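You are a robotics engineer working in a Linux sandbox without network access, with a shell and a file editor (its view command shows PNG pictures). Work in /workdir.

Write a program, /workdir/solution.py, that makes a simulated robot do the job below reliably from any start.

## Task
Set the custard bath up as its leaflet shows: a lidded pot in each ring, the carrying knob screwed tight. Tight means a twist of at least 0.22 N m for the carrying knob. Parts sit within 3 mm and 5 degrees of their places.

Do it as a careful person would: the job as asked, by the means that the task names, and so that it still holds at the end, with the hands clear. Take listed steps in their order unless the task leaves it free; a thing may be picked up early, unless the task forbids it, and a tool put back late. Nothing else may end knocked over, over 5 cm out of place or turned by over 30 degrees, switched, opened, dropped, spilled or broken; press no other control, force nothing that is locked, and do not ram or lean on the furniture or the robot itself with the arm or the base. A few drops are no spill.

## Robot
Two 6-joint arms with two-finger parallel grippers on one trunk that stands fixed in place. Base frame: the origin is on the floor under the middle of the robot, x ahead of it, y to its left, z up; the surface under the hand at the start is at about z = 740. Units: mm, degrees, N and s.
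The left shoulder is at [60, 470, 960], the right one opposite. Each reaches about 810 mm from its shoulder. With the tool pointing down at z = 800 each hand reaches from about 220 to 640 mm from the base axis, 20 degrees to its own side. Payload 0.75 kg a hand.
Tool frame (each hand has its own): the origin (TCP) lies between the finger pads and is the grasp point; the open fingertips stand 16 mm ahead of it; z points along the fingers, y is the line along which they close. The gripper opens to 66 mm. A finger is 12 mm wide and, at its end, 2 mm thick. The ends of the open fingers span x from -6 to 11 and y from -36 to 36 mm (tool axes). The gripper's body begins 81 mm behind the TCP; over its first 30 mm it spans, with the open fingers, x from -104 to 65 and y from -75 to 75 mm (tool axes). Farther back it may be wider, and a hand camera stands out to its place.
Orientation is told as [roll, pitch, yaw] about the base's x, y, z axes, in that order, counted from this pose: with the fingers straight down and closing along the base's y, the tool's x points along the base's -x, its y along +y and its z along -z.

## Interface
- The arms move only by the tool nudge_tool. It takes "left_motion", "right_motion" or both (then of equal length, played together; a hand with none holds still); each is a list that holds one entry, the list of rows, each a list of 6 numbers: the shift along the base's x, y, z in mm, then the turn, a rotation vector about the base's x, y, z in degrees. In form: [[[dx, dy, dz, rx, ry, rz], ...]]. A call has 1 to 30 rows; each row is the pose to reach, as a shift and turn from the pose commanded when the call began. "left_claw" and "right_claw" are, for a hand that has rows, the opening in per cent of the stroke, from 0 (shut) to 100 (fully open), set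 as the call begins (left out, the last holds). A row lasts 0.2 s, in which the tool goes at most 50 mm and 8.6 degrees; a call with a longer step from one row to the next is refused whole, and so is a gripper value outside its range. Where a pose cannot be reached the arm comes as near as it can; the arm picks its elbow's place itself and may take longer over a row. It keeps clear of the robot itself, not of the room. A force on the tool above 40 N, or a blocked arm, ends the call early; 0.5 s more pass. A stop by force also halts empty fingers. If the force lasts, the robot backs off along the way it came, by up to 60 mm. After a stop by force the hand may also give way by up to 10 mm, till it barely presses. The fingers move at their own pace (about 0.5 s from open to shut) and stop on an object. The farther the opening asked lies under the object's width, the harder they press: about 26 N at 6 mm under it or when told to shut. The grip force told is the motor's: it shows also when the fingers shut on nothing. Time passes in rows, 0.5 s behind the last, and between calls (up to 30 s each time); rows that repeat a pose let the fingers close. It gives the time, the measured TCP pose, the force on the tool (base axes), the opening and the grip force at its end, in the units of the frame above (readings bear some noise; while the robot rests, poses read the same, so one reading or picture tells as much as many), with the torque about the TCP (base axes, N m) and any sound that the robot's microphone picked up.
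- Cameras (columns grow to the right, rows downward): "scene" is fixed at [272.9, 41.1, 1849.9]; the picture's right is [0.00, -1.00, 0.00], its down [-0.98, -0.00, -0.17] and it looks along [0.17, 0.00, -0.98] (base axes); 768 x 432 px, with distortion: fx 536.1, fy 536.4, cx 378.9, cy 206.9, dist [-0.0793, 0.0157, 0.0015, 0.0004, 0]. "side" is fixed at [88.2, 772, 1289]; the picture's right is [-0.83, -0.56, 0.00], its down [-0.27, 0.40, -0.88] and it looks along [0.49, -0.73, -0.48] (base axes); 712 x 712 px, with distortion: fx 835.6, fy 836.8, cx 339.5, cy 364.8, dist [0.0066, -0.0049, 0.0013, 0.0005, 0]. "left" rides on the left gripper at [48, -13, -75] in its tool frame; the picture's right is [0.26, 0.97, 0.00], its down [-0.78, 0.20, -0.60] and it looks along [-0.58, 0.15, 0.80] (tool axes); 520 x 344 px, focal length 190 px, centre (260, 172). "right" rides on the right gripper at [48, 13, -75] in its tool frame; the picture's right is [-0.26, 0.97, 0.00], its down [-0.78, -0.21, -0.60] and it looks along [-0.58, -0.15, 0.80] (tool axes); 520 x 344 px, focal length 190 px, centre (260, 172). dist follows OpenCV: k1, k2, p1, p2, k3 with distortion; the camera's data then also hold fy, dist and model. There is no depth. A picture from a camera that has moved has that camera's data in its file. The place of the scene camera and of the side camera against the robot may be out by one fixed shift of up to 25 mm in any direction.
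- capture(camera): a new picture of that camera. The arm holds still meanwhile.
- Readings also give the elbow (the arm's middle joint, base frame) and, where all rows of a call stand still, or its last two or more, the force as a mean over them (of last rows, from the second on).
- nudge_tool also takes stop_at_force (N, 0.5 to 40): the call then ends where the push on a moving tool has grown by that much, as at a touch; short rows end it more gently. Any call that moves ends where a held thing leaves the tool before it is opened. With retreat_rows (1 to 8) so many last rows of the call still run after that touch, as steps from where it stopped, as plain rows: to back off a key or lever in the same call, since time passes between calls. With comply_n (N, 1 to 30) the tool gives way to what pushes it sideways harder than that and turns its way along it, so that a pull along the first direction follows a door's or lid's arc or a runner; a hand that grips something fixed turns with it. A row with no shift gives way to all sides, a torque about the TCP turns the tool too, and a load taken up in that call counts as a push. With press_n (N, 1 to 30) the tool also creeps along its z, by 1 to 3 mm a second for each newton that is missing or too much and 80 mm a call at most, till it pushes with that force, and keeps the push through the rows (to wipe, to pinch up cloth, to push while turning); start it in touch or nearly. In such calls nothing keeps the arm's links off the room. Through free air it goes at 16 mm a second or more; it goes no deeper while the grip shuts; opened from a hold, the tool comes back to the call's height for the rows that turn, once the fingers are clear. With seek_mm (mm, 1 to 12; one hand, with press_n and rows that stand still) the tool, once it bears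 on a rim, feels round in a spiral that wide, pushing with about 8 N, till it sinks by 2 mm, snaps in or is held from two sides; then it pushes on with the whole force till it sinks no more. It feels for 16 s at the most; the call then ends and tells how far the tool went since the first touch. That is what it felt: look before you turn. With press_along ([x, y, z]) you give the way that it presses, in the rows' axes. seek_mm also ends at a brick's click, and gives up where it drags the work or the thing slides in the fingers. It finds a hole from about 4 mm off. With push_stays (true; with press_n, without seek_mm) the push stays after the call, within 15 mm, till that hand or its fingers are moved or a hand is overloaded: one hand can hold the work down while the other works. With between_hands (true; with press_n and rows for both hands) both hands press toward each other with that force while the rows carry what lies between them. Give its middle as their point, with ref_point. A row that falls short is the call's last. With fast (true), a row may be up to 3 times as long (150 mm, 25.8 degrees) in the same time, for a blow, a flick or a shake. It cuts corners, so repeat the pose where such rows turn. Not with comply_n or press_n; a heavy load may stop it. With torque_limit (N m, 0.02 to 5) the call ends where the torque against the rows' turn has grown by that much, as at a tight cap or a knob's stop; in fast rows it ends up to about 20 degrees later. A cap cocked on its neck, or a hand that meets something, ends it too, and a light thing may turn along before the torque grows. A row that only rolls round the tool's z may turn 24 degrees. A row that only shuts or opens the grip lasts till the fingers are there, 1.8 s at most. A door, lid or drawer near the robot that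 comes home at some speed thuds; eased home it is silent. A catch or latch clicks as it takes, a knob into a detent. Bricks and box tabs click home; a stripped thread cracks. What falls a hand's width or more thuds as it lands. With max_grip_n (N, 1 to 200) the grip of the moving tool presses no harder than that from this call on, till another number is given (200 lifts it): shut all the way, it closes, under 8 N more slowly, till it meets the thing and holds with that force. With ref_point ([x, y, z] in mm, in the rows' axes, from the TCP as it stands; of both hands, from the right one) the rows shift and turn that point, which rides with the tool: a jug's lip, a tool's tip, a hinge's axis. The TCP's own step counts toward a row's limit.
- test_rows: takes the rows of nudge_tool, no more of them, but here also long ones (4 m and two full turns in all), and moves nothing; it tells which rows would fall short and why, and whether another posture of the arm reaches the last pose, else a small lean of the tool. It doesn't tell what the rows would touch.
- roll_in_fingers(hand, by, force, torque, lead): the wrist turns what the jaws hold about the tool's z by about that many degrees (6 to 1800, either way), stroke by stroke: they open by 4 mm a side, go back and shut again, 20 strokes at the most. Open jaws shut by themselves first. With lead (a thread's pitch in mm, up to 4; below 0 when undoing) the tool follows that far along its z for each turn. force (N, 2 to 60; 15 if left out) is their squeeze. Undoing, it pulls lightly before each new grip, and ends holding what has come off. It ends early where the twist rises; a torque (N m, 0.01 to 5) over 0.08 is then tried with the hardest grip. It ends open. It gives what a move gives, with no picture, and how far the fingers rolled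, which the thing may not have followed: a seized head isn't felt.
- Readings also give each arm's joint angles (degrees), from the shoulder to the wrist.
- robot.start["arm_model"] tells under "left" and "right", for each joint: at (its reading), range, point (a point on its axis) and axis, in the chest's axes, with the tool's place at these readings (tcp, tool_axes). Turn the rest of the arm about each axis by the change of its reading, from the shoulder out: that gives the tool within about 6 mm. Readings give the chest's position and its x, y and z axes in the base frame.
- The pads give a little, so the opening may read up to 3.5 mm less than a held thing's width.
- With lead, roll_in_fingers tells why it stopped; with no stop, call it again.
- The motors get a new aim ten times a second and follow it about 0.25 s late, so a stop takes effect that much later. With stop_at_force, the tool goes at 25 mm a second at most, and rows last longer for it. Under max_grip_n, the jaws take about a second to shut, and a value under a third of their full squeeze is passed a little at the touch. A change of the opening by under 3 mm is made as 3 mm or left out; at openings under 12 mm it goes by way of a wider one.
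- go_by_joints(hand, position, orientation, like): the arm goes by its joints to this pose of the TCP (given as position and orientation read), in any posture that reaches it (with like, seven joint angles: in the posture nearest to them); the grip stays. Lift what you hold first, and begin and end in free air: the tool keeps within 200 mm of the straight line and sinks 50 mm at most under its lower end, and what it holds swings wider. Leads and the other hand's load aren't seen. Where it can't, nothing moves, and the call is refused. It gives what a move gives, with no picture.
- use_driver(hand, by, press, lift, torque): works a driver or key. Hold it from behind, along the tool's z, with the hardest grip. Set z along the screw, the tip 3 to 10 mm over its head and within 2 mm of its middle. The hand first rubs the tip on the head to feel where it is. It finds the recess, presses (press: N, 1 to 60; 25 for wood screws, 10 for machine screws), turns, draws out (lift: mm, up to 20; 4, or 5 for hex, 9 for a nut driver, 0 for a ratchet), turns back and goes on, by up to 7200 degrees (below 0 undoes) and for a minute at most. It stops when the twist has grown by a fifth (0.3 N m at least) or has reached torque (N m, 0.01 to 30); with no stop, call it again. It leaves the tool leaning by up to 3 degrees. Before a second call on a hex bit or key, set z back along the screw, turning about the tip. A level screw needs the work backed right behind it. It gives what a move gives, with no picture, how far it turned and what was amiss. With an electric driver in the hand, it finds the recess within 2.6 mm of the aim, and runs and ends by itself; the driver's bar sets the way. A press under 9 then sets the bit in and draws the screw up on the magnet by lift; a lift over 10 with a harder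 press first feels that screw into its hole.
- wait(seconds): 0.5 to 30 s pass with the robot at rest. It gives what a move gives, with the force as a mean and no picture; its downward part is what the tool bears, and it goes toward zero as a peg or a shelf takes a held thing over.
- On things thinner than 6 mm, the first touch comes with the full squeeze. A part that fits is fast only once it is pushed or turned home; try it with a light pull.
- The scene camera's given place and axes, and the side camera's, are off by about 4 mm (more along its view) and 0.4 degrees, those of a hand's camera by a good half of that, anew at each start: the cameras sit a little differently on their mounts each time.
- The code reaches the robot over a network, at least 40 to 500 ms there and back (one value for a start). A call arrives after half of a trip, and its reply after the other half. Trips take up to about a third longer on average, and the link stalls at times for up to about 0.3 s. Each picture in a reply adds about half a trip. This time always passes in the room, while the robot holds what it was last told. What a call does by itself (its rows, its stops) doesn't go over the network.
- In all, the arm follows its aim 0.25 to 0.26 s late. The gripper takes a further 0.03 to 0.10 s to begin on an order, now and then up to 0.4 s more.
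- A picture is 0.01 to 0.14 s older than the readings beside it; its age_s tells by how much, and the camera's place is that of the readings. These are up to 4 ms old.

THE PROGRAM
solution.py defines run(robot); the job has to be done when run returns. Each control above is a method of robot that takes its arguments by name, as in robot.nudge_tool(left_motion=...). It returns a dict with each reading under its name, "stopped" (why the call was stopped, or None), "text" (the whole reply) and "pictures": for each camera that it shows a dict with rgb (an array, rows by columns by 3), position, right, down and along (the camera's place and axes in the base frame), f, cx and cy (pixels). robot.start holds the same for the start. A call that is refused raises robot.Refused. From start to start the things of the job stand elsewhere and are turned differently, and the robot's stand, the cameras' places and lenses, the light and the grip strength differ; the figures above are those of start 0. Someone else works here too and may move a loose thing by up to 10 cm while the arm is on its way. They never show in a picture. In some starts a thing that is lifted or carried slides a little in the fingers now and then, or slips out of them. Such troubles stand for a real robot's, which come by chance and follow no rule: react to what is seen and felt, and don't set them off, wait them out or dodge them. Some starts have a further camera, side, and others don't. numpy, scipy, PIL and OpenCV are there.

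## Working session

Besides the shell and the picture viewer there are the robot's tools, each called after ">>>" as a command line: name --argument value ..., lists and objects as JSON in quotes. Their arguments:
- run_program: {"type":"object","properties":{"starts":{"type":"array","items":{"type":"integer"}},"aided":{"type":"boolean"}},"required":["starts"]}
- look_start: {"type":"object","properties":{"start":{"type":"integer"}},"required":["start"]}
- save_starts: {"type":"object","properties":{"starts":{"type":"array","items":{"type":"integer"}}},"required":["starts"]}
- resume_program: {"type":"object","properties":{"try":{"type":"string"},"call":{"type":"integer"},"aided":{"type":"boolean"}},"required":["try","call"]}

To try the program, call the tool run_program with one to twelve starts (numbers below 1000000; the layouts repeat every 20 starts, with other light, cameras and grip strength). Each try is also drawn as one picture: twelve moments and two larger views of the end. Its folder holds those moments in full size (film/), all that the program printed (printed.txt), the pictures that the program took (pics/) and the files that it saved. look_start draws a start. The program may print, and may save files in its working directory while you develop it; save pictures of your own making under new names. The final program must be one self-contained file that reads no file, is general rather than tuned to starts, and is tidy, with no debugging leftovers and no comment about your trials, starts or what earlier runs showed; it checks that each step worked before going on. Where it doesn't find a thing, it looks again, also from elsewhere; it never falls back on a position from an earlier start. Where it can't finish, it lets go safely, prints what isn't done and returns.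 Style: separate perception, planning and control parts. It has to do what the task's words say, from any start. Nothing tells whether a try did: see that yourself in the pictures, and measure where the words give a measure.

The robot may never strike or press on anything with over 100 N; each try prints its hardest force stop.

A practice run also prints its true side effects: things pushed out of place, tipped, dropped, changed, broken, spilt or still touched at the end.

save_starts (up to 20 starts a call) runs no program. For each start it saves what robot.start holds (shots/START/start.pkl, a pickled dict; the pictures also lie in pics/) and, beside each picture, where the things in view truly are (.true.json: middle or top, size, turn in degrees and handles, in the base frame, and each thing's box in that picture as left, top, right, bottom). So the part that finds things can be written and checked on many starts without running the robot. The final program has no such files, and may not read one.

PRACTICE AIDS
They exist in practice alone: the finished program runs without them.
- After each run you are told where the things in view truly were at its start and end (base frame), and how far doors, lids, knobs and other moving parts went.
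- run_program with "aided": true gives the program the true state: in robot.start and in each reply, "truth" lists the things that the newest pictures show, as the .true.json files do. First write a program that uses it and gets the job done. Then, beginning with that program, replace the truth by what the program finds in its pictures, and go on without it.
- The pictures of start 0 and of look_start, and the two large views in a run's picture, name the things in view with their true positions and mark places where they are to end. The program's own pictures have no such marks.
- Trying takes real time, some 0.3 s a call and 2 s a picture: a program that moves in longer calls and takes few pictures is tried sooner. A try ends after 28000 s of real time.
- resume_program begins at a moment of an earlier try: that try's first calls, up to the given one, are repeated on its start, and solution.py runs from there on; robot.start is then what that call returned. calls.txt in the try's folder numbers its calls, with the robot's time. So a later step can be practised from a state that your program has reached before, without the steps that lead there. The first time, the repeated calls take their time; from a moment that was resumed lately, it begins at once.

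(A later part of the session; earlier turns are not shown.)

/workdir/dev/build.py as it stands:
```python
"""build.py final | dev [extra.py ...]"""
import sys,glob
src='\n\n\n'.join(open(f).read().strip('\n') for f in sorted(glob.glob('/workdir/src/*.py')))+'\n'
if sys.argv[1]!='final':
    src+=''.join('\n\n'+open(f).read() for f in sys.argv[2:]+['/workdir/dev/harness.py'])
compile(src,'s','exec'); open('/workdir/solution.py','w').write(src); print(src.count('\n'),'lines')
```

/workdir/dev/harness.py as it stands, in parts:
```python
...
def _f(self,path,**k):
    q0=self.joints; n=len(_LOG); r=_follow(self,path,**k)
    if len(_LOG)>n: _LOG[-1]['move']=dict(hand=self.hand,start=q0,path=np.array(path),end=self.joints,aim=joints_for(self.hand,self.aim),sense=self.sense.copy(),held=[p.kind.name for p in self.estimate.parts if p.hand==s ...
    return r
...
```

```bash
cd /workdir && cat src/30_estimate.py src/40_planning.py
```

```text
# How far an arm's readings may be from the truth: joint offsets, bending under the arm's weight, the hand's
# seat on the wrist, the shoulder's place, and a rest that changes as the arm moves.
JOINT_OFFSETS, BENDING, HAND_SEAT, ARM_SEAT, REST = (slice(6 * i, 6 * i + 6) for i in range(5))
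ARM_DOUBT = np.r_[np.array([.6, .6, .6, 2, 2, 2]) * DEG, np.array([0, .3, .5, 1, 1, 0]) * DEG,
                  [1.5] * 3, [1 * DEG] * 3, [3] * 3, [.3 * DEG] * 3, [.7] * 3, [.15 * DEG] * 3]


def doubt(sideways, height, tilt, yaw):
    """Standard deviations of a pose; the angles are given in degrees."""
    return np.array([sideways, sideways, height, tilt * DEG, tilt * DEG, yaw * DEG])


class Part:
    """One thing of the job. Its anchor is a pose in the base frame, or in the frame of the hand that holds it."""

    def __init__(self, kind, slots):
        self.kind, self.slots = kind, slots
        self.anchor, self.hand = Pose(), None
        self.fitted = False


class Estimate:
    """A Kalman filter over the errors of both arms' readings and the poses of all parts."""

    def __init__(self):
        self.mean, self.covariance = np.zeros(0), np.zeros((0, 0))
        self.arm_slots = {hand: self._extend(ARM_DOUBT) for hand in HANDS}
        self.joints, self.openings, self.mounts = {}, {}, {}
        self.parts = []

    def _extend(self, deviations):
        slots = np.arange(len(deviations)) + len(self.mean)
        self.mean = np.pad(self.mean, (0, len(slots)))
        self.covariance = np.pad(self.covariance, (0, len(slots)))
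        self.covariance[slots, slots] = deviations ** 2
        return slots

    # -- the arms

    def note_reading(self, hand, joints, opening):
        if hand in self.joints:
            step = tool_at(hand, self.joints[hand]).step_to(tool_at(hand, joints))
            kept = np.exp(-norm(step[:3]) / 200 - norm(step[3:]) / (50 * DEG))
            slots = self.arm_slots[hand][REST]
            self.mean[slots] *= kept
            self.covariance[slots] *= kept
            self.covariance[:, slots] *= kept
            self.covariance[slots, slots] += (1 - kept ** 2) * ARM_DOUBT[REST] ** 2
        self.joints[hand], self.openings[hand] = joints, opening

    def note_load(self, hand, share=1.):
        """The load on a hand has changed, and so has the way the arm bends."""
        slots = self.arm_slots[hand][REST]
        self.covariance[slots, slots] += (share * ARM_DOUBT[REST]) ** 2

    def tool(self, hand, joints=None):
        """Where the tool truly is at these joint readings, or at the latest."""
        joints = self.joints[hand] if joints is None else joints
        errors = self.mean[self.arm_slots[hand]]
        pose = tool_at(hand, joints + errors[JOINT_OFFSETS] + errors[BENDING] * weight_torques(hand, joints))
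        seat = Pose(SHOULDER[hand]).moved(errors[ARM_SEAT]) @ Pose(-SHOULDER[hand])
        return (seat @ pose @ Pose().moved(errors[HAND_SEAT])).moved(errors[REST])

    def joints_to_reach(self, hand, goal):
        """The joint readings at which the tool truly is at `goal`."""
        joints = joints_for(hand, goal)
        for _ in range(3):
            joints = joints_for(hand, tool_at(hand, joints).moved(self.tool(hand, joints).step_to(goal)))
        return joints

    def _riding(self, hand, point):
        """How the step of a point that rides with the tool follows from the unknowns."""
        tool, joints = self.tool(hand), self.joints[hand]
        by_joint = arm_jacobian(hand, joints)
        rows = np.zeros((6, len(self.mean)))
        rows[:, self.arm_slots[hand]] = carry_step(np.eye(3), point - tool.p) @ np.c_[
            by_joint, by_joint * weight_torques(hand, joints), carry_step(tool.R, np.zeros(3)),
            carry_step(np.eye(3), tool.p - SHOULDER[hand]), np.eye(6)]
        return rows

    def camera(self, hand):
        return self.tool(hand) @ self.mounts[hand]

    # -- the parts

    def add(self, kind, pose, deviations):
        part = Part(kind, self._extend(np.zeros(6)))
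        self.parts.append(part)
        self.put(part, pose, deviations)
        return part

    def put(self, part, pose, deviations, hand=None):
        """Starts a part's estimate afresh at a pose in the base frame; it rides with `hand` from now on."""
        frame = self.tool(hand).inverse if hand else Pose()
        part.anchor, part.hand = frame @ pose, hand
        self.mean[part.slots] = 0
        self.covariance[part.slots] = 0
        self.covariance[:, part.slots] = 0
        self.loosen([part], deviations)

    def loosen(self, parts, deviations, pivot=None):
        """The parts may have moved together by so much, in the axes of `pivot` and about its origin."""
        pivot = pivot or Pose(self.pose(parts[0]).p)
        root = np.zeros((len(self.mean), 6))
        for part in parts:
            frame = self.tool(part.hand).R.T if part.hand else np.eye(3)
            root[part.slots] = carry_step(frame @ pivot.R, frame @ (self.pose(part).p - pivot.p)) * deviations
        self.covariance += root @ root.T

    def grip(self, part):
        """The pose of a held part in the tool's frame."""
        return part.anchor.moved(self.mean[part.slots])

    def pose(self, part):
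        return self.tool(part.hand) @ self.grip(part) if part.hand else self.grip(part)

    # -- pictures from the hands

    def _seen_from(self, hand, part):
        """A part's pose in the frame of a hand's camera, and how its step follows from the unknowns."""
        camera, pose = self.camera(hand), self.pose(part)
        rows = -self._riding(hand, pose.p)
        rows[:, part.slots] = np.eye(6)
        if part.hand:
            rows += self._riding(part.hand, pose.p)
            rows[:, part.slots] = carry_step(self.tool(part.hand).R, np.zeros(3))
        return camera.inverse @ pose, carry_step(camera.R.T, np.zeros(3)) @ rows

    def bodies(self, camera, but=()):
        return [(part.kind.mesh, camera.inverse @ self.pose(part)) for part in self.parts if part not in but]

    def fit(self, hand, picture, part):
        expected, rows = self._seen_from(hand, part)
        if expected.p[2] < 20 or norm(expected.p) > 250 + 3 * part.kind.radius:
            return None
        covariance = rows @ self.covariance @ rows.T + np.diag(doubt(.3, .3, .2, .2) ** 2)
        others = self.bodies(self.camera(hand), [part])
        axis = expected.R[:, 2]
        yaws = int(min(2 * np.sqrt(axis @ covariance[3:, 3:] @ axis), part.kind.period / 2) / (7 * DEG))
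        fits = [fit_mesh(picture, part.kind.mesh, expected @ Pose(R=turn_z(7 * DEG * k)), covariance, others)
                for k in range(-yaws, yaws + 1)]
        return max(filter(None, fits), key=lambda fit: fit.merit, default=None)

    def absorb(self, hand, part, fit):
        before = self.mean
        for _ in range(3):
            expected, rows = self._seen_from(hand, part)
            shared = self.covariance @ rows.T
            gain = shared @ np.linalg.inv(np.eye(6) + fit.weight @ (rows @ shared + FIT_NOISE))
            wanted = expected.step_to(fit.pose) + rows @ (self.mean - before)
            self.mean = before + gain @ (fit.pull + fit.weight @ wanted)
        self.covariance -= gain @ fit.weight @ shared.T
        self.covariance = (self.covariance + self.covariance.T) / 2

    def cover_fingers(self, hand, picture):
        for piece, side in itertools.product(FINGER_PIECES, (1, -1)):
            picture.cover(self.mounts[hand].inverse(finger_points(piece, side, self.openings[hand])))

    def observe(self, hand, picture):
        """Corrects the estimate by a picture from a hand.

        Gives for each part in sight whether it was found about where it was expected.
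        """
        self.cover_fingers(hand, picture)
        found = {}
        waiting = sorted(self.parts, key=lambda part: -part.kind.radius / norm(self._seen_from(hand, part)[0].p))
        for least_support in (.7, .55):
            for part in waiting:
                fit = self.fit(hand, picture, part)
                if fit is not None:
                    found[part] = fit.support > least_support and fit.surprise < 5
                    if found[part]:
                        self.absorb(hand, part, fit)
            waiting = [part for part in waiting if not found.get(part)]
        return found


FIT_NOISE = np.diag(doubt(.15, .2, .25, .25) ** 2)
# ======================================================================================================
# Planning: grips, postures and paths
# ======================================================================================================

PAD = np.array([3., 0., 9.])        # the middle of the fingers' ends, in the tool frame
LONGEST_REACH = 584.                # from shoulder to wrist; nearer to full stretch the force reading runs wild
TRAVEL_Z = 925.
BODY_POINTS = np.array(
    [(x, y, z) for x in (-27, 0, 27) for y in range(-75, 76, 15) for z in (-81, -111)]
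    + [(x, y, z) for x, z in ((65, -81), (48, -93)) for y in (-26, -13, 0, 13, 26)]
    + [(x, y, z) for x, z in ((-104, -96), (-85, -103), (-60, -112), (-120, -130)) for y in (-24, 0, 24)], float)
FINGER_OUTLINE = np.array([np.add(tip, np.subtract(root, tip) * share) for share in np.linspace(0, 1, 8)
                           for tip, root in (((8.4, 1, 16), (26, 6, -51)), ((8.4, 2, 16), (22, 25, -43)),
                                             ((-1.7, 1, 16), (-27, 7, -58)), ((-1.7, 2, 16), (-22, 25, -43)))])


class Trouble(Exception):
    """A step didn't work out."""


def rest_joints(hand):
    return joints_for(hand, Pose(SHOULDER[hand] + (200, 0, -10), FINGERS_DOWN))


def finger_outline(opening):
    return np.concatenate([finger_points(FINGER_OUTLINE, side, opening) for side in (1, -1)])


def foot_outline(kind):
    return np.array([heading(a) * r for r in np.linspace(kind.radius, 0, int(kind.radius / 15) + 2)
                     for a in np.linspace(0, 2 * np.pi, int(r / 2) + 2)])


def approach_opening(kind):
    return min(kind.grip_width + 22, FULL_OPENING)


class Obstacles:
    """The room that some parts take, as upright tubes."""

    def __init__(self, kinds_and_poses):
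        self.tubes = np.array([np.r_[pose((x, y, top)), inner, outer] for kind, pose in kinds_and_poses
                               for x, y, inner, outer, top in kind.columns]).reshape(-1, 5)

    @classmethod
    def of(cls, estimate, but=()):
        return cls([(part.kind, estimate.pose(part)) for part in estimate.parts if part not in but])

    def _offsets(self, points):
        """For each point and tube: how far beside it and how far above it the point lies."""
        away = norm(points[:, None, :2] - self.tubes[:, :2])
        return np.maximum(away - self.tubes[:, 4], self.tubes[:, 3] - away), points[:, 2:] - self.tubes[:, 2]

    def gap(self, points):
        return np.maximum(*self._offsets(points)).min(initial=100)

    def lift_needed(self, points, beside, above):
        aside, height = self._offsets(points)
        return np.where(aside < beside, above - height, -np.inf).max(initial=-np.inf)


def room_gap(points):
    """How far points stay from the table, the robot's own stand and the leaflet at the back."""
    x, _, z = points.T
    return np.min([z - TABLE_Z, np.maximum(x - 180, z - 835), 705 + .4 * (z - TABLE_Z) - x])


def posture_cost(hand, tool):
    joints, reach = joints_for(hand, tool), norm(wrist_vector(hand, tool))
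    margin = np.minimum(joints - JOINT_LOW, JOINT_HIGH - joints).min()
    if reach > LONGEST_REACH or margin < 10 * DEG or joints[4] < 18 * DEG:
        return np.inf
    return ((max(reach - 545, 0) / 30) ** 2 + (max(25 * DEG - margin, 0) / (15 * DEG)) ** 2
            + (max(35 * DEG - joints[4], 0) / (15 * DEG)) ** 2 + (joints[3] / (70 * DEG)) ** 2 + .02 * joints[5] ** 2)


def crowding_cost(gap):
    return np.inf if gap < 2 else (max(16 - gap, 0) / 7) ** 2


@dataclass(frozen=True)
class Style:
    """A way to hold an upright part."""
    hand: str
    lean: float
    camera_ahead: bool
    pad: tuple = tuple(PAD)

    def tool(self, kind, pose, azimuth):
        axes = tool_axes(azimuth, self.lean, self.camera_ahead)
        return Pose(pose.p + UP * kind.grip_height - axes @ self.pad, axes)

    def best_azimuth(self, kind, pose, obstacles, rise, opening):
        """The cost and azimuth of the best tool pose on a part at `pose` that is to go up and down by `rise`."""
        square = kind in (PAN, HOLDER)
        itself, fingers, choices = Obstacles([(kind, pose)]), finger_outline(opening), [(np.inf, 0.)]
        for azimuth in square * pose.yaw + np.arange(0, 360, 90 if square else 10) * DEG:
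            tool = self.tool(kind, pose, azimuth)
            cost = (posture_cost(self.hand, tool) + posture_cost(self.hand, tool.shifted(UP * rise))) / 2
            if cost < np.inf:
                body = tool(BODY_POINTS)
                gap = min(obstacles.gap(body), itself.gap(body), room_gap(body), obstacles.gap(tool(fingers)) + 1)
                choices.append((cost + crowding_cost(gap), azimuth))
        return min(choices)


def styles_for(kind):
    """The ways to hold a kind of part, each with a cost that grows as its camera sees less of the work."""
    best_lean, ahead = {PAN: (40, True), TRIVET: (30, True), SLEEVE: (30, True)}.get(kind, (0, False))
    return [(Style(hand, lean * DEG, side), ((lean - best_lean) / 20) ** 2 + .8 * (side != ahead))
            for hand in HANDS for lean in range(0, 61 if kind is PAN else 46, 5) for side in (False, True)
            if lean or not side]


def choose_grip(kind, start, end, rise, obstacles, styles=None):
    """The style and azimuth in which to take a part at `start` so that it can be let down by `rise` to `end`."""
    choices = []
    for style, cost in styles or styles_for(kind):
        taking, azimuth = style.best_azimuth(kind, start, obstacles, min(rise + 40, 80), approach_opening(kind))
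        if taking < np.inf:
            leaving, _ = style.best_azimuth(kind, end, obstacles, rise, kind.grip_width + 12)
            choices.append((cost + taking + leaving, style, azimuth))
    cost, style, azimuth = min(choices, key=lambda choice: choice[0], default=(np.inf, None, None))
    if cost == np.inf:
        raise Trouble(f'no hand can take the {kind.name} and bring it to its place')
    return style, azimuth


def raised(hand, joints, z):
    """The posture with the shoulder turned back until the tool is at least that high."""
    joints = joints.copy()
    while tool_at(hand, joints).p[2] < z:
        joints[1] -= .25 * DEG
    return joints


def travel_postures(hand, start, end, obstacles):
    """Postures by which an empty hand gets from one posture to another, over everything on the table."""
    points = np.r_[BODY_POINTS, finger_outline(FULL_OPENING)]
    for z in range(780, 1060, 20):
        first, last = raised(hand, start, z), raised(hand, end, z)
        swept = np.concatenate([tool_at(hand, first + (last - first) * s)(points) for s in np.linspace(0, 1, 25)])
        if obstacles.gap(swept) > 24 and room_gap(swept) > 10:
            break
    return [first, last, end]


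def carry_path(hand, kind, grip, start, end, obstacles):
    """Tool poses that take a held part from one pose to another, upright and no higher than it has to go."""
    points = np.r_[foot_outline(kind), grip.inverse(np.r_[BODY_POINTS, finger_outline(kind.grip_width)])]
    way = (end.p - start.p) * (1, 1, 0)
    aside = np.cross(UP, unit(way))
    choices = []
    for extra, bow, late in itertools.product((0, 1, -1), (0, 50, -50, 100, -100), (1, 3)):
        spin = wrap(end.yaw - start.yaw) + extra * 2 * np.pi
        shares = np.linspace(0, 1, int(max((norm(way) + late * abs(bow)) / 14, abs(spin) / (6 * DEG))) + 3)
        stations = [Pose(start.p + way * s + aside * bow * np.sin(np.pi * s ** late), turn_z(start.yaw + spin * s))
                    for s in shares]
        rolls = np.array([joints_for(hand, pose @ grip.inverse)[5] for pose in stations])
        if abs(np.diff(rolls)).max() > 1 or abs(rolls).max() > JOINT_HIGH[5] - 3 * DEG:
            continue
        needs = np.array([max(pose.p[2] + obstacles.lift_needed(pose(points), 12, 15), BOARD_Z + 20)
                          for pose in stations])
        needs[0], needs[-1] = max(needs[0], start.p[2]), max(needs[-1], end.p[2])
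        heights = np.minimum(np.maximum.accumulate(needs), np.maximum.accumulate(needs[::-1])[::-1])
        apart = abs(np.subtract.outer(np.arange(len(shares)), np.arange(len(shares))))
        heights = (heights - 12 * np.maximum(apart - 1, 0)).max(1)
        tools = [pose.at_height(z) @ grip.inverse for pose, z in zip(stations, heights)]
        if all(norm(wrist_vector(hand, t)) < LONGEST_REACH + 8 and room_gap(t(BODY_POINTS)) > 0 for t in tools):
            choices.append((heights.max() + len(tools), tools))
    if not choices:
        raise Trouble(f'there is no way to carry the {kind.name}')
    tools = [start @ grip.inverse] + min(choices, key=lambda choice: choice[0])[1] + [end @ grip.inverse]
    return [pose for a, b in zip(tools, tools[1:]) for pose in poses_between(a, b, 20, 7 * DEG)]


def work_spot(pan_pose, obstacles):
    """A place between the arms, where both reach all of the pan, that it can be slid to."""
    outline = np.array([(x, y, 0) + heading(a) * outer for x, y, _, outer, _ in PAN.columns
                        for a in np.linspace(0, 2 * np.pi, 40)])
    choices = []
    for x, y in itertools.product((315, 330, 345), range(-60, 41, 20)):
        spot = Pose((x, y, TABLE_Z), pan_pose.R)
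        swept = np.concatenate([pose(outline) for pose in poses_between(pan_pose, spot, 15, 1)])
        choices.append((norm(spot.p[:2] - (315, -20)) + 6 * max(20 - obstacles.gap(swept), 0), spot))
    return min(choices, key=lambda choice: choice[0])[1]
```

```bash
cd /workdir && cat src/50_control.py src/60_job.py
```

```text
# ======================================================================================================
# Control: moving the soft arms to where they should truly be
# ======================================================================================================

READ_SIGNS = {'left': np.array([-1, 1, 1, -1, 1, -1]), 'right': np.ones(6)}
LONGEST_ROW, WIDEST_ROW, WIDEST_ROLL = 49., 8.4 * DEG, 23.5 * DEG


def reading_of(reply, hand):
    axes = Rotation.from_euler('xyz', reply[hand + '_orientation'], degrees=True).as_matrix() @ FINGERS_DOWN
    return Pose(reply[hand + '_position'], axes)


class Rig:
    """The link to the robot. Every reply passes through here and keeps the estimate up to date."""

    def __init__(self, robot, estimate):
        self.robot, self.estimate = robot, estimate
        self._note(robot.start)

    def _note(self, reply):
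        self.readings = reply
        for hand in HANDS:
            self.estimate.note_reading(hand, joints_for(hand, reading_of(reply, hand)), reply[hand + '_gripper_width'])

    def call(self, name, **arguments):
        self._note(getattr(self.robot, name)(**arguments))
        return self.readings

    def picture(self, camera):
        return Picture(self.robot.capture(camera=camera)['pictures'][camera])


class Arm:
    """One arm. A joint sags under the arm's weight and stops short by its friction, so each aim leads by both."""

    def __init__(self, rig, hand):
        self.rig, self.estimate, self.hand = rig, rig.estimate, hand
        self.aim = reading_of(rig.readings, hand)
        self.friction = np.array([.14, .78, .35, .15, .18, .15]) * DEG
        self.sag = np.array([0, -1.05, -.45, 0, -.07, 0]) * DEG

    @property
    def joints(self):
        return self.estimate.joints[self.hand]

    @property
    def tool(self):
        return self.estimate.tool(self.hand)

    @property
    def opening(self):
        return self.estimate.openings[self.hand]

    def start_at(self, joints):
        """Goes to a posture by an absolute order, after which the robot's own aim is known."""
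        self.aim = tool_at(self.hand, joints)
        angles = Rotation.from_matrix(self.aim.R @ FINGERS_DOWN).as_euler('xyz', degrees=True)
        self.rig.call('go_by_joints', hand=self.hand, position=self.aim.p.tolist(), orientation=angles.tolist(),
                      like=np.insert(joints * READ_SIGNS[self.hand] / DEG, 2, 0).tolist())

    def send(self, aims, opening=None, **options):
        """Runs through the aims; gives why the robot stopped early, or None."""
        rows = [pose for start, end in zip([self.aim] + aims, aims)
                for pose in poses_between(start, end, LONGEST_ROW, WIDEST_ROW)]
        if opening is not None:
            options[self.hand + '_claw'] = float(np.clip(100 * opening / FULL_OPENING, 0, 100))
        for first in range(0, len(rows), 20):
            batch = rows[first:first + 20]
            motion = [(self.aim.step_to(pose) / np.repeat([1, DEG], 3)).tolist() for pose in batch]
            reply = self.rig.call('nudge_tool', **{self.hand + '_motion': [motion]}, **options)
            self.aim = reading_of(reply, self.hand) if reply['stopped'] else batch[-1]
            if reply['stopped']:
                return reply['stopped']
        return None

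    def follow(self, path, free=True, **options):
        """Moves through a path of joint readings and ends with slack joints, which then don't creep.

        A move through free air also improves the figures for sag and friction.
        """
        start, aims, sense = self.joints, [], np.zeros(6)
        for before, joints in zip([start] + path, path):
            sense = np.clip(sense + (joints - before) / (.05 * DEG), -1, 1)
            aims.append(joints + self.sag + sense * self.friction)
        aims = np.clip(aims + [aims[-1], path[-1] + self.sag], JOINT_LOW, JOINT_HIGH)
        stopped = self.send([tool_at(self.hand, joints) for joints in aims], **options)
        if free and not stopped:
            short = np.clip(path[-1] - self.joints, -DEG, DEG) * (abs(sense) == 1)
            self.sag += .3 * short
            self.friction = np.maximum(self.friction + .12 * short * sense, 0)
        return stopped

    def through(self, poses, **options):
        """Moves the tool through true poses, one a row."""
        return self.follow([self.estimate.joints_to_reach(self.hand, pose) for pose in poses], **options)

    def line(self, goal, pace=12., **options):
        """Moves the tool straight to a true pose, by `pace` mm a row."""
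        return self.through(poses_between(self.tool, goal, pace, 5 * DEG), **options)

    def swing(self, joints, pace=30.):
        """Turns all joints evenly to new readings."""
        count = int(np.max(abs(joints - self.joints) * JOINT_LEVERS) / pace) + 2
        return self.follow([self.joints + (joints - self.joints) * share for share in eased(count)])

    def fine_step(self, point, target):
        """The turns of waist, shoulder and wrist alone that take a point riding with the tool to a target."""
        moving = [0, 1, 4]
        rates = (carry_step(np.eye(3), point - self.tool.p) @ arm_jacobian(self.hand, self.joints))[:3]
        step = np.zeros(6)
        step[moving] = np.linalg.solve(rates[:, moving], target - point)
        return step, abs(step) * norm(rates.T)

    def line_up(self, point, target, tolerance):
        """Corrects waist and wrist until the shoulder alone would take a point of the tool frame to the target.

        Each joint that moves adds its own scatter, so those that are near enough are left alone.
        """
        for _ in range(8):
            step, lengths = self.fine_step(self.tool(point), target)
            step[lengths < tolerance] = step[1] = 0
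            if not step.any():
                return
            self.follow([self.joints + .85 * step])

    def dip(self, point, target, **options):
        """Turns the shoulder alone, to bring a point of the tool frame down to the target."""
        step, _ = self.fine_step(self.tool(point), target)
        return self.follow([self.joints + step * np.eye(6)[1] * share for share in (.3, .6, .85, 1)], **options)

    def slacken(self):
        """Stops pressing on whatever the tool touches."""
        return self.send([tool_at(self.hand, self.joints + self.sag)] * 2)

    def set_fingers(self, opening, **options):
        self.send([self.aim] * 4, opening, **options)
        return self.opening
# ======================================================================================================
# The job
# ======================================================================================================

TABLE_MIDDLE, TABLE_HALF = np.array([470., 0., 0.]), (230, 540)
LEAST_SCORE = {PAN: .55, TRIVET: .6, LID: .57, SLEEVE: .55, POT: .56, KNOB: .65, HOLDER: .3}


@dataclass
class Seat:
    """Where a part belongs: at an offset from another part. It has to go down by `depth` from its first touch."""
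    base: Part
    offset: tuple
    depth: float


class Job:
    def __init__(self, robot):
        self.estimate = Estimate()
        self.rig = Rig(robot, self.estimate)
        self.arms = {hand: Arm(self.rig, hand) for hand in HANDS}

    def parts(self, kind):
        return [part for part in self.estimate.parts if part.kind is kind]

    @property
    def pan(self):
        return self.parts(PAN)[0]

    def bath(self):
        return [part for part in self.estimate.parts if part.fitted]

    def seat_pose(self, seat):
        return self.estimate.pose(seat.base).upright() @ Pose(seat.offset)

    def prepare(self):
        for hand, arm in self.arms.items():
            arm.start_at(rest_joints(hand))
            picture = self.rig.picture(hand)
            fit = fit_fingers(picture, reading_of(self.rig.readings, hand).inverse @ picture.given_pose, arm.opening)
            self.estimate.mounts[hand] = fit.pose.inverse
        picture = self.rig.picture('scene')
        searcher = Searcher(picture, picture.given_pose)
        for kind, count in STOCK.items():
            z = TABLE_Z if kind is PAN else BOARD_Z
            free = [s for s in searcher.find(kind, TABLE_MIDDLE + UP * z, TABLE_HALF)
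                    if all(norm(s.pose.p - self.estimate.pose(p).p) > .7 * (kind.radius + p.kind.radius)
                           for p in self.estimate.parts)]
            print(kind.name, [round(s.score, 2) for s in free[:count + 1]])
            for s in free[:count]:
                self.estimate.add(kind, s.pose, doubt(4, .3, .1, {PAN: 4, HOLDER: 5, KNOB: 15}.get(kind, 0)))
        self.estimate.loosen(self.estimate.parts, doubt(14, 0, 0, .5))
        self.pan.fitted = True

    def look(self, arm):
        return self.estimate.observe(arm.hand, self.rig.picture(arm.hand))

    def travel(self, arm, joints):
        for other in self.arms.values():
            if other is not arm and abs(other.joints - rest_joints(other.hand)).max() > 10 * DEG:
                self.swing_over(other, rest_joints(other.hand))
        self.swing_over(arm, joints)

    def swing_over(self, arm, joints):
        for posture in travel_postures(arm.hand, arm.joints, joints, Obstacles.of(self.estimate)):
            if abs(posture - arm.joints).max() > 1.5 * DEG:
                arm.swing(posture)

    def take(self, part, end, rise, styles=None):
        kind, estimate = part.kind, self.estimate
        style, azimuth = choose_grip(kind, estimate.pose(part), end, rise, Obstacles.of(estimate, [part]), styles)
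        print('take', kind.name, style.hand, round(style.lean / DEG), style.camera_ahead, round(azimuth / DEG))
        arm = self.arms[style.hand]
        yaw = estimate.pose(part).yaw

        def goal():
            pose = estimate.pose(part)
            return style.tool(kind, pose, azimuth + (wrap(pose.yaw - yaw) if kind in (PAN, HOLDER) else 0))

        top = max(column[4] for column in kind.columns) - kind.grip_height + 8
        above = estimate.joints_to_reach(arm.hand, goal().shifted(UP * (top + 20)))
        self.travel(arm, raised(arm.hand, above, goal().p[2] + top + 65))
        self.look(arm)
        arm.line(goal().shifted(UP * (top + 15)), opening=approach_opening(kind))
        if not self.look(arm).get(part):
            raise Trouble(f'the {kind.name} is not where it was')
        arm.line(goal().shifted(UP * 6), 8)
        self.look(arm)
        arm.line_up(style.pad, goal()(style.pad), .6)
        arm.dip(style.pad, goal()(style.pad))
        self.look(arm)
        print('  grip error', goal().inverse(arm.tool.p).round(1))
        width = arm.set_fingers(0)
        pose = estimate.pose(part)
        across = arm.tool.R[:, 1]
        pose = pose.shifted(across * (across @ (arm.tool.p - pose(UP * kind.grip_height))))
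        estimate.put(part, pose, doubt(1, 1, 1.5, 1.5), arm.hand)
        print('  width', width, self.rig.readings[arm.hand + '_grasp_force'])
        return arm, style

    def look_holding(self, arm, part, share=1.):
        self.estimate.loosen([part], share * doubt(.7, .7, 1.5, .5), Pose(arm.tool(PAD)))
        found = self.look(arm)
        grip = self.estimate.grip(part)
        print('  held', found.get(part), grip(UP * part.kind.grip_height).round(1), (grip.R[:, 2] / DEG).round(1),
              arm.opening, 'at', self.estimate.pose(part).p.round(1), round(self.estimate.pose(part).tilt / DEG, 1))
        return found

    def let_go(self, arm, part):
        arm.slacken()
        pose = self.estimate.pose(part)
        arm.set_fingers(part.kind.grip_width + 14)
        self.estimate.put(part, pose.upright(), doubt(1.5, 2, 2, 2))
        self.estimate.note_load(arm.hand, 2)

    def slide_pan(self, spot):
        arm, _ = self.take(self.pan, spot, 20)
        for _ in range(3):
            shift = (spot.p - self.estimate.pose(self.pan).p) * (1, 1, 0)
            print('  slide', shift.round(1))
            if norm(shift) > 12:
                arm.line(arm.tool.shifted(shift), free=False)
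        self.let_go(arm, self.pan)
        self.estimate.put(self.pan, self.estimate.pose(self.pan).at_height(TABLE_Z), doubt(4, .2, .1, 4))
        self.look(arm)
        arm.line(arm.tool.shifted(UP * 70))
        self.look(arm)
        print('  pan', self.estimate.pose(self.pan).p.round(1), self.estimate.pose(self.pan).yaw / DEG)

    def bring(self, part, seat, styles=None):
        kind, estimate = part.kind, self.estimate
        arm, style = self.take(part, self.seat_pose(seat), seat.depth + 22, styles)
        arm.line(arm.tool.shifted(UP * 22), 6)
        estimate.note_load(arm.hand, 2)
        self.look_holding(arm, part)
        obstacles = Obstacles.of(estimate, [part])
        _, azimuth = style.best_azimuth(kind, self.seat_pose(seat), obstacles, seat.depth + 22, kind.grip_width + 12)
        yaw = (style.tool(kind, Pose(), azimuth) @ estimate.grip(part)).yaw

        def target(height):
            pose = self.seat_pose(seat)
            return Pose(pose.p + UP * height, turn_z(yaw + (wrap(pose.yaw - yaw, kind.period) if kind is HOLDER else 0)))

        arm.through(carry_path(arm.hand, kind, estimate.grip(part), estimate.pose(part), target(seat.depth + 20), obstacles))
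        self.look_holding(arm, part)
        arm.line(target(seat.depth + 7) @ estimate.grip(part).inverse, 5)
        for _ in range(2):
            self.look_holding(arm, part, .3)
            arm.line_up(estimate.grip(part).p, target(seat.depth - 1).p, .5)
        return arm, target

    def fit(self, part, seat):
        estimate = self.estimate
        arm, target = self.bring(part, seat)
        arm.dip(estimate.grip(part).p, target(seat.depth - 5).p, free=False)
        print('  dipped', (estimate.pose(part).p - target(seat.depth - 5).p).round(1))
        for height in [h for h in (seat.depth - 18, seat.depth - 35, 10) if h >= 10] + [-3]:
            arm.line(target(height) @ estimate.grip(part).inverse, 5, free=False)
            print('  down', height, (estimate.pose(part).p - target(height).p).round(1), self.rig.readings[arm.hand + '_wrist_force'])
            estimate.loosen(self.bath(), doubt(1, 0, 0, 1))
            estimate.note_load(arm.hand)
            self.look_holding(arm, part)
        self.let_go(arm, part)
        part.fitted = True
        arm.line(arm.tool.shifted(UP * 30), 6)
        found = self.look(arm)
        print('  seated', found.get(part), (estimate.pose(part).p - target(0).p).round(1), round(estimate.pose(part).tilt / DEG, 1))
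        arm.line(arm.tool.at_height(max(arm.tool.p[2], 895)))


def run(robot):
    job = Job(robot)
    job.prepare()
    job.slide_pan(work_spot(job.estimate.pose(job.pan), Obstacles.of(job.estimate, [job.pan])))
    for kind, z in ((TRIVET, 4), (SLEEVE, 31), (HOLDER, 46)):
        job.fit(job.parts(kind)[0], Seat(job.pan, (0, 0, z), POST_TOP - z))
    for pot, centre in zip(job.parts(POT), RING_CENTRES):
        job.fit(pot, Seat(job.parts(HOLDER)[0], centre - UP * 32.3, 35.3))
    for lid, pot in zip(job.parts(LID), job.parts(POT)):
        job.fit(lid, Seat(pot, (0, 0, 50.7), 7.3))
```

```bash
cd /workdir && sed -i 's/,sense=self.sense.copy()//' dev/harness.py && python dev/build.py dev && cat dev/lib.py dev/ov.py dev/mont.py
```

```text
1367 lines
"""loads src/*.py as one module plus dev helpers"""
import glob,sys,types,pickle
def source(upto='99'): return '\n\n\n'.join(open(f).read().strip('\n') for f in sorted(glob.glob('/workdir/src/*.py')) if f.split('/')[-1][:2]<=upto)+'\n'
for _f in sorted(glob.glob('/workdir/src/*.py')): exec(compile(open(_f).read(),_f,'exec'),globals())
np.set_printoptions(precision=2,suppress=True,linewidth=200)
def read_pose(h,r): return Pose(r[h+'_position'],Rotation.from_euler('xyz',r[h+'_orientation'],degrees=True).as_matrix()@FINGERS_DOWN)
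def overlay(E,h,pic,found=None,s=2,cam=None):
    im=cv2.resize(pic.rgb.astype(np.uint8),None,fx=s,fy=s,interpolation=cv2.INTER_CUBIC)[...,::-1].copy()
    cs,_=cv2.findContours(cv2.resize(pic.clear,None,fx=s,fy=s,interpolation=cv2.INTER_NEAREST),cv2.RETR_LIST,cv2.CHAIN_APPROX_SIMPLE); cv2.drawContours(im,cs,-1,(255,128,0),1)
    cam=cam or E.camera(h)
    for p in E.parts:
        rel=cam.inverse@E.pose(p)
        if rel.p[2]<10: continue
        P,T,sh=edge_samples(pic,p.kind.mesh,rel,E.bodies(cam,[p]))
        f=(found or {}).get(p); c=(0,255,0) if f else (255,255,0) if f is None else (0,0,255)
        for u in pic.project(rel(P)): cv2.circle(im,tuple(((u+.5)*s-.5).round().astype(int)),1 if s>2 else 0,c,-1 if s>2 else 2)
    return im
NAMES={'water bath pan':PAN,'perforated steel trivet':TRIVET,'spacer sleeve':SLEEVE,'four-ring pot holder':HOLDER,'carrying knob':KNOB,'custard pot':POT,'pot lid':LID}
KINDS={k.name:k for k in STOCK}
def restore(d):
    E=Estimate(); E.mean=d['mean'].copy(); E.covariance=np.float64(d['cov']); E.joints=dict(d['joints']); E.openings=dict(d['openings']); E.mounts={h:Pose(*m) for h,m in d['mounts'].items()}
    for n,sl,p,R,h,f in d['parts']:
        q=Part(KINDS[n],sl); q.anchor=Pose(p,R); q.hand=h; q.fitted=f; E.parts.append(q)
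    return E
def runlog(n):
    f=sorted(glob.glob(f'/workdir/runs/{n}*/log.pkl'))[-1]; return pickle.load(open(f,'rb'))
"""ov.py run cols scale calls... (a-b ranges): overlays -> dev/a.png"""
from lib import *
s,L=runlog(sys.argv[1]); cols=int(sys.argv[2]); sc=float(sys.argv[3]); ims=[]
for a in sys.argv[4:]:
    a=[int(x) for x in a.split('-')]
    for i in range(a[0],min(a[-1],len(L))+1):
        e=L[i-1]
        if 'obs' not in e: continue
        o=e['obs'][-1]; E=restore(o['before']); E.mean=o['after']; h=e['args']['camera']; pic=Picture(e['reply']['pictures'][h]); E.cover_fingers(h,pic)
        S=max(2,int(sc)); im=overlay(E,h,pic,{E.parts[k]:v for k,v in o['found'].items()},S); im=cv2.resize(im,None,fx=sc/S,fy=sc/S,interpolation=cv2.INTER_AREA)
        cv2.putText(im,str(i),(4,16),0,.55,(0,255,255),2); ims.append(im)
ims+=[0*ims[0]]*(-len(ims)%cols); cv2.imwrite('/workdir/dev/a.png',np.vstack([np.hstack(ims[i:i+cols]) for i in range(0,len(ims),cols)]))
import sys, cv2, numpy as np, os
# mont.py out cols scale files...
out,cols,s=sys.argv[1],int(sys.argv[2]),float(sys.argv[3])
ims=[]
for f in sys.argv[4:]:
    im=cv2.imread(f); im=cv2.resize(im,None,fx=s,fy=s,interpolation=cv2.INTER_CUBIC if s>1 else cv2.INTER_AREA)
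    cv2.putText(im,os.path.basename(f)[:-4],(3,14),0,0.5,(0,255,255),1); ims.append(im)
H=max(i.shape[0] for i in ims); W=max(i.shape[1] for i in ims)
m=np.zeros((H*((len(ims)+cols-1)//cols),W*cols,3),np.uint8)
for k,i in enumerate(ims): m[k//cols*H:k//cols*H+i.shape[0],k%cols*W:k%cols*W+i.shape[1]]=i
cv2.imwrite(out,m)
```

>>> run_program --starts '[0]' --aided true

```text
start 0: the program ran to its end; ended at 232 s after 127 calls; force stops 0; side effects: none; picture: runs/010_start0/film.png
truly, at the start (base frame, mm): water bath pan middle [546.0, -28.0, 802.0], turned -86.0 degrees; perforated steel trivet middle [584.0, 329.0, 764.0], turned -98.0 degrees; spacer sleeve middle [601.0, 181.0, 757.0], turned -98.0 degrees; four-ring pot holder middle [610.0, -385.0, 783.0], turned -90.0 degrees; custard pot middle [540.0, -230.0, 779.0], turned -90.0 degrees; pot lid middle [494.0, 195.0, 765.0], turned -98.0 degrees; custard pot middle [455.0, -230.0, 779.0], turned -90.0 degrees; pot lid middle [420.0, 210.0, 765.0], turned -98.0 degrees; custard pot middle [455.0, -315.0, 779.0], turned -90.0 degrees; pot lid middle [431.0, 294.0, 765.0], turned -98.0 degrees; custard pot middle [455.0, -400.0, 779.0], turned -90.0 degrees; pot lid middle [443.0, 378.0, 765.0], turned -98.0 degrees; carrying knob middle [640.0, -235.0, 764.0], turned -90.0 degrees; pot board middle [555.0, -330.0, 745.0], turned -90.0 degrees; trivet board middle [536.0, 295.0, 745.0], turned -98.0 degrees
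truly, at the end (base frame, mm): 
62   seated False [  2.1 -11.8  19. ] 0.0
63 take sleeve left 15 True 310
74   grip error [ 0.6  0.2 -0.4]
75   width 27.3 26.1
77   held True [ 1.4  0.1 10.3] [ 13.9   1.5 -55.6] 27.3 at [599.8 186.3 768.5] 2.0
80   held True [ 1.3  0.2 10.5] [ 14.    1.4 -55.5] 27.3 at [319.5  -9.5 883.5] 0.6
82   held True [ 1.3  0.2 10.6] [ 14.1   1.3 -55.5] 27.3 at [320.9 -11.  870.7] 0.3
89   held True [ 1.2  0.2 10.7] [ 14.2   1.2 -55.5] 27.3 at [321.1 -11.8 872.3] 0.5
90   dipped [-0.2  0.7  2.1]
91   down 74.5 [ 0.2 -1.2  1.1] [6.0, -8.6, -0.3]
92   held True [ 1.3  0.1 10.6] [ 13.9   1.7 -55.5] 27.3 at [321.  -12.  846.7] 0.8
93   down 57.5 [ 0.2 -0.4  0.2] [5.0, -7.1, -0.6]
94   held True [ 1.3  0.1 10.6] [ 13.7   2.1 -55.6] 27.3 at [320.2 -10.1 829.4] 0.6
95   down 10 [ 0.9 -3.7 11.4] [-8.4, 12.6, 6.3]
96   held True [ 1.3  0.1 10.3] [ 12.8   2.8 -55.8] 27.3 at [321.6 -15.2 791.6] 2.1
97   down -3 [  1.8 -10.2  21.4] [1.7, -4.2, 16.6]
98   held True [ 1.3 -0.   9.3] [ 15.3   4.  -55.1] 27.6 at [322.9 -20.2 790.8] 3.0
101    ! 101 None ['heard: thud']
102   seated False [ 2.3 -9.9 19.9] 0.0
103 take holder right 5 False 0
123    ! 123 None ['right hand out of reach, approached as far as the arm can: row 1 (row 1: the arm is stretched; short by 23.0 mm and 1.0 degrees)']
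124   grip error [ -34.8    5.2 -100.3]
125   width 0.0 19.7
126    ! 126 None ['right hand out of reach, approached as far as the arm can: row 1 (row 1: the arm is stretched; short by 13.0 mm and 1.0 degrees)']
127   held False [ 30.7   0.  109.7] [ -1.   -1.1 -57.3] 0.0 at [ 616.6 -373.5  762.7] 1.4
127 Traceback (most recent call last):
  File "solution.py", line 1363, in run
    try: _run(_Rec(robot))
         ~~~~^^^^^^^^^^^^^
  File "solution.py", line 1328, in run
    job.fit(job.parts(kind)[0], Seat(job.pan, (0, 0, z), POST_TOP - z))
    ~~~~~~~^^^^^^^^^^^^^^^^^^^^^^^^^^^^^^^^^^^^^^^^^^^^^^^^^^^^^^^^^^^^
  File "solution.py", line 1306, in fit
    arm, target = self.bring(part, seat)
                  ~~~~~~~~~~^^^^^^^^^^^^
  File "solution.py", line 1296, in bring
    arm.through(carry_path(arm.hand, kind, estimate.grip(part), estimate.pose(part), target(seat.depth + 20), obstacles))
                ~~~~~~~~~~^^^^^^^^^^^^^^^^^^^^^^^^^^^^^^^^^^^^^^^^^^^^^^^^^^^^^^^^^^^^^^^^^^^^^^^^^^^^^^^^^^^^^^^^^^^^^^
  File "solution.py", line 996, in carry_path
    raise Trouble(f'there is no way to carry the {kind.name}')
<run_path>.Trouble: there is no way to carry the holder

127 calls 127 pics 40
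```

```bash
cd /workdir && head -c 5000 runs/010_start0/printed.txt; ls runs/010_start0 runs/010_start0/film
```

```text
5 pan [np.float64(0.81), np.float64(0.46)]
5 trivet [np.float64(0.84), np.float64(0.41)]
5 lid [np.float64(0.93), np.float64(0.91), np.float64(0.91), np.float64(0.89), np.float64(0.47)]
5 sleeve [np.float64(0.82), np.float64(0.38)]
5 pot [np.float64(0.86), np.float64(0.82), np.float64(0.79), np.float64(0.75), np.float64(0.45)]
5 knob [np.float64(0.9), np.float64(0.54)]
5 holder [np.float64(0.57)]
5 take pan right 35 True 362
18   grip error [ 1.9 -1.4 -1.7]
19   width 11.8 25.8
19   slide [-229.5   -2.1   -0. ]
20    ! 20 stopped in row 12 (right hand): the held thing left the tool; the commanded pose is now the measured one ['stopped in row 12 (right hand): the held thing left the tool; the commanded pose is now the measured one']
20   slide [-95.9  -1.5   0. ]
21   slide [-3.5 -7.4 -0. ]
26   pan [320.6 -10.6 740. ] 94.23902649441163
26 take trivet left 30 True 280
39   grip error [-0.2 -1.1  0.2]
40   width 26.0 26.4
42   held True [ 3.2 -0.1  8.8] [ 28.2   0.4 -49.9] 26.0 at [581.3 335.8 766. ] 0.5
45   held True [3.2 0.  8.6] [ 28.2   0.4 -49.9] 26.0 at [317.8  -9.7 883.2] 0.1
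47   held True [3.3 0.1 8.6] [ 28.2   0.4 -49.9] 26.0 at [320.4 -10.1 871. ] 0.2
49   held True [3.3 0.1 8.6] [ 28.2   0.4 -49.9] 26.0 at [321.6 -11.7 871.5] 0.6
50   dipped [-0.6  1.4 -1.3]
51   down 101.5 [ 0.4 -1.6  1.4] [3.4, -3.8, -2.3]
52   held True [ 3.2 -0.3  8.7] [ 28.2   0.2 -49.9] 26.0 at [321.8 -11.8 846.6] 0.2
53   down 84.5 [ 0.3 -1.1 -0.3] [0.0, -1.4, -3.0]
54   held True [ 3.2 -0.3  8.6] [ 28.1   0.2 -49.9] 26.0 at [320.9 -11.7 828.3] 0.2
55   down 10 [ 0.3 -6.6 12. ] [-6.5, 7.1, 4.9]
56   held False [ 3.2 -0.3  8.6] [ 28.1   0.2 -49.9] 27.6 at [320.9 -17.3 766. ] 2.4
57   down -3 [  1.8 -10.9  21.2] [-8.4, 10.8, 13.0]
58   held False [ 3.2 -0.3  8.6] [ 28.1   0.2 -49.9] 28.2 at [322.4 -21.5 762.2] 3.3
62   seated False [  2.1 -11.8  19. ] 0.0
63 take sleeve left 15 True 310
74   grip error [ 0.6  0.2 -0.4]
75   width 27.3 26.1
77   held True [ 1.4  0.1 10.3] [ 13.9   1.5 -55.6] 27.3 at [599.8 186.3 768.5] 2.0
80   held True [ 1.3  0.2 10.5] [ 14.    1.4 -55.5] 27.3 at [319.5  -9.5 883.5] 0.6
82   held True [ 1.3  0.2 10.6] [ 14.1   1.3 -55.5] 27.3 at [320.9 -11.  870.7] 0.3
89   held True [ 1.2  0.2 10.7] [ 14.2   1.2 -55.5] 27.3 at [321.1 -11.8 872.3] 0.5
90   dipped [-0.2  0.7  2.1]
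91   down 74.5 [ 0.2 -1.2  1.1] [6.0, -8.6, -0.3]
92   held True [ 1.3  0.1 10.6] [ 13.9   1.7 -55.5] 27.3 at [321.  -12.  846.7] 0.8
93   down 57.5 [ 0.2 -0.4  0.2] [5.0, -7.1, -0.6]
94   held True [ 1.3  0.1 10.6] [ 13.7   2.1 -55.6] 27.3 at [320.2 -10.1 829.4] 0.6
95   down 10 [ 0.9 -3.7 11.4] [-8.4, 12.6, 6.3]
96   held True [ 1.3  0.1 10.3] [ 12.8   2.8 -55.8] 27.3 at [321.6 -15.2 791.6] 2.1
97   down -3 [  1.8 -10.2  21.4] [1.7, -4.2, 16.6]
98   held True [ 1.3 -0.   9.3] [ 15.3   4.  -55.1] 27.6 at [322.9 -20.2 790.8] 3.0
101    ! 101 None ['heard: thud']
102   seated False [ 2.3 -9.9 19.9] 0.0
103 take holder right 5 False 0
123    ! 123 None ['right hand out of reach, approached as far as the arm can: row 1 (row 1: the arm is stretched; short by 23.0 mm and 1.0 degrees)']
124   grip error [ -34.8    5.2 -100.3]
125   width 0.0 19.7
126    ! 126 None ['right hand out of reach, approached as far as the arm can: row 1 (row 1: the arm is stretched; short by 13.0 mm and 1.0 degrees)']
127   held False [ 30.7   0.  109.7] [ -1.   -1.1 -57.3] 0.0 at [ 616.6 -373.5  762.7] 1.4
127 Traceback (most recent call last):
  File "solution.py", line 1363, in run
    try: _run(_Rec(robot))
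         ~~~~^^^^^^^^^^^^^
  File "solution.py", line 1328, in run
    job.fit(job.parts(kind)[0], Seat(job.pan, (0, 0, z), POST_TOP - z))
    ~~~~~~~^^^^^^^^^^^^^^^^^^^^^^^^^^^^^^^^^^^^^^^^^^^^^^^^^^^^^^^^^^^^
  File "solution.py", line 1306, in fit
    arm, target = self.bring(part, seat)
                  ~~~~~~~~~~^^^^^^^^^^^^
  File "solution.py", line 1296, in bring
    arm.through(carry_path(arm.hand, kind, estimate.grip(part), estimate.pose(part), target(seat.depth + 20), obstacles))
                ~~~~~~~~~~^^^^^^^^^^^^^^^^^^^^^^^^^^^^^^^^^^^^^^^^^^^^^^^^^^^^^^^^^^^^^^^^^^^^^^^^^^^^^^^^^^^^^^^^^^^^^^
  File "solution.py", line 996, in carry_path
    raise Trouble(f'there is no way to carry the {kind.name}')
<run_path>.Trouble: there is no way to carry the holder

127 calls 127 pics 40
runs/010_start0:
calls.txt
film
film.png
log.pkl
pics
printed.txt
solution.py

runs/010_start0/film:
00_0s.png
01_18s.png
02_30s.png
03_48s.png
04_70s.png
05_90s.png
06_103s.png
07_126s.png
08_152s.png
09_180s.png
10_201s.png
11_232s.png
```

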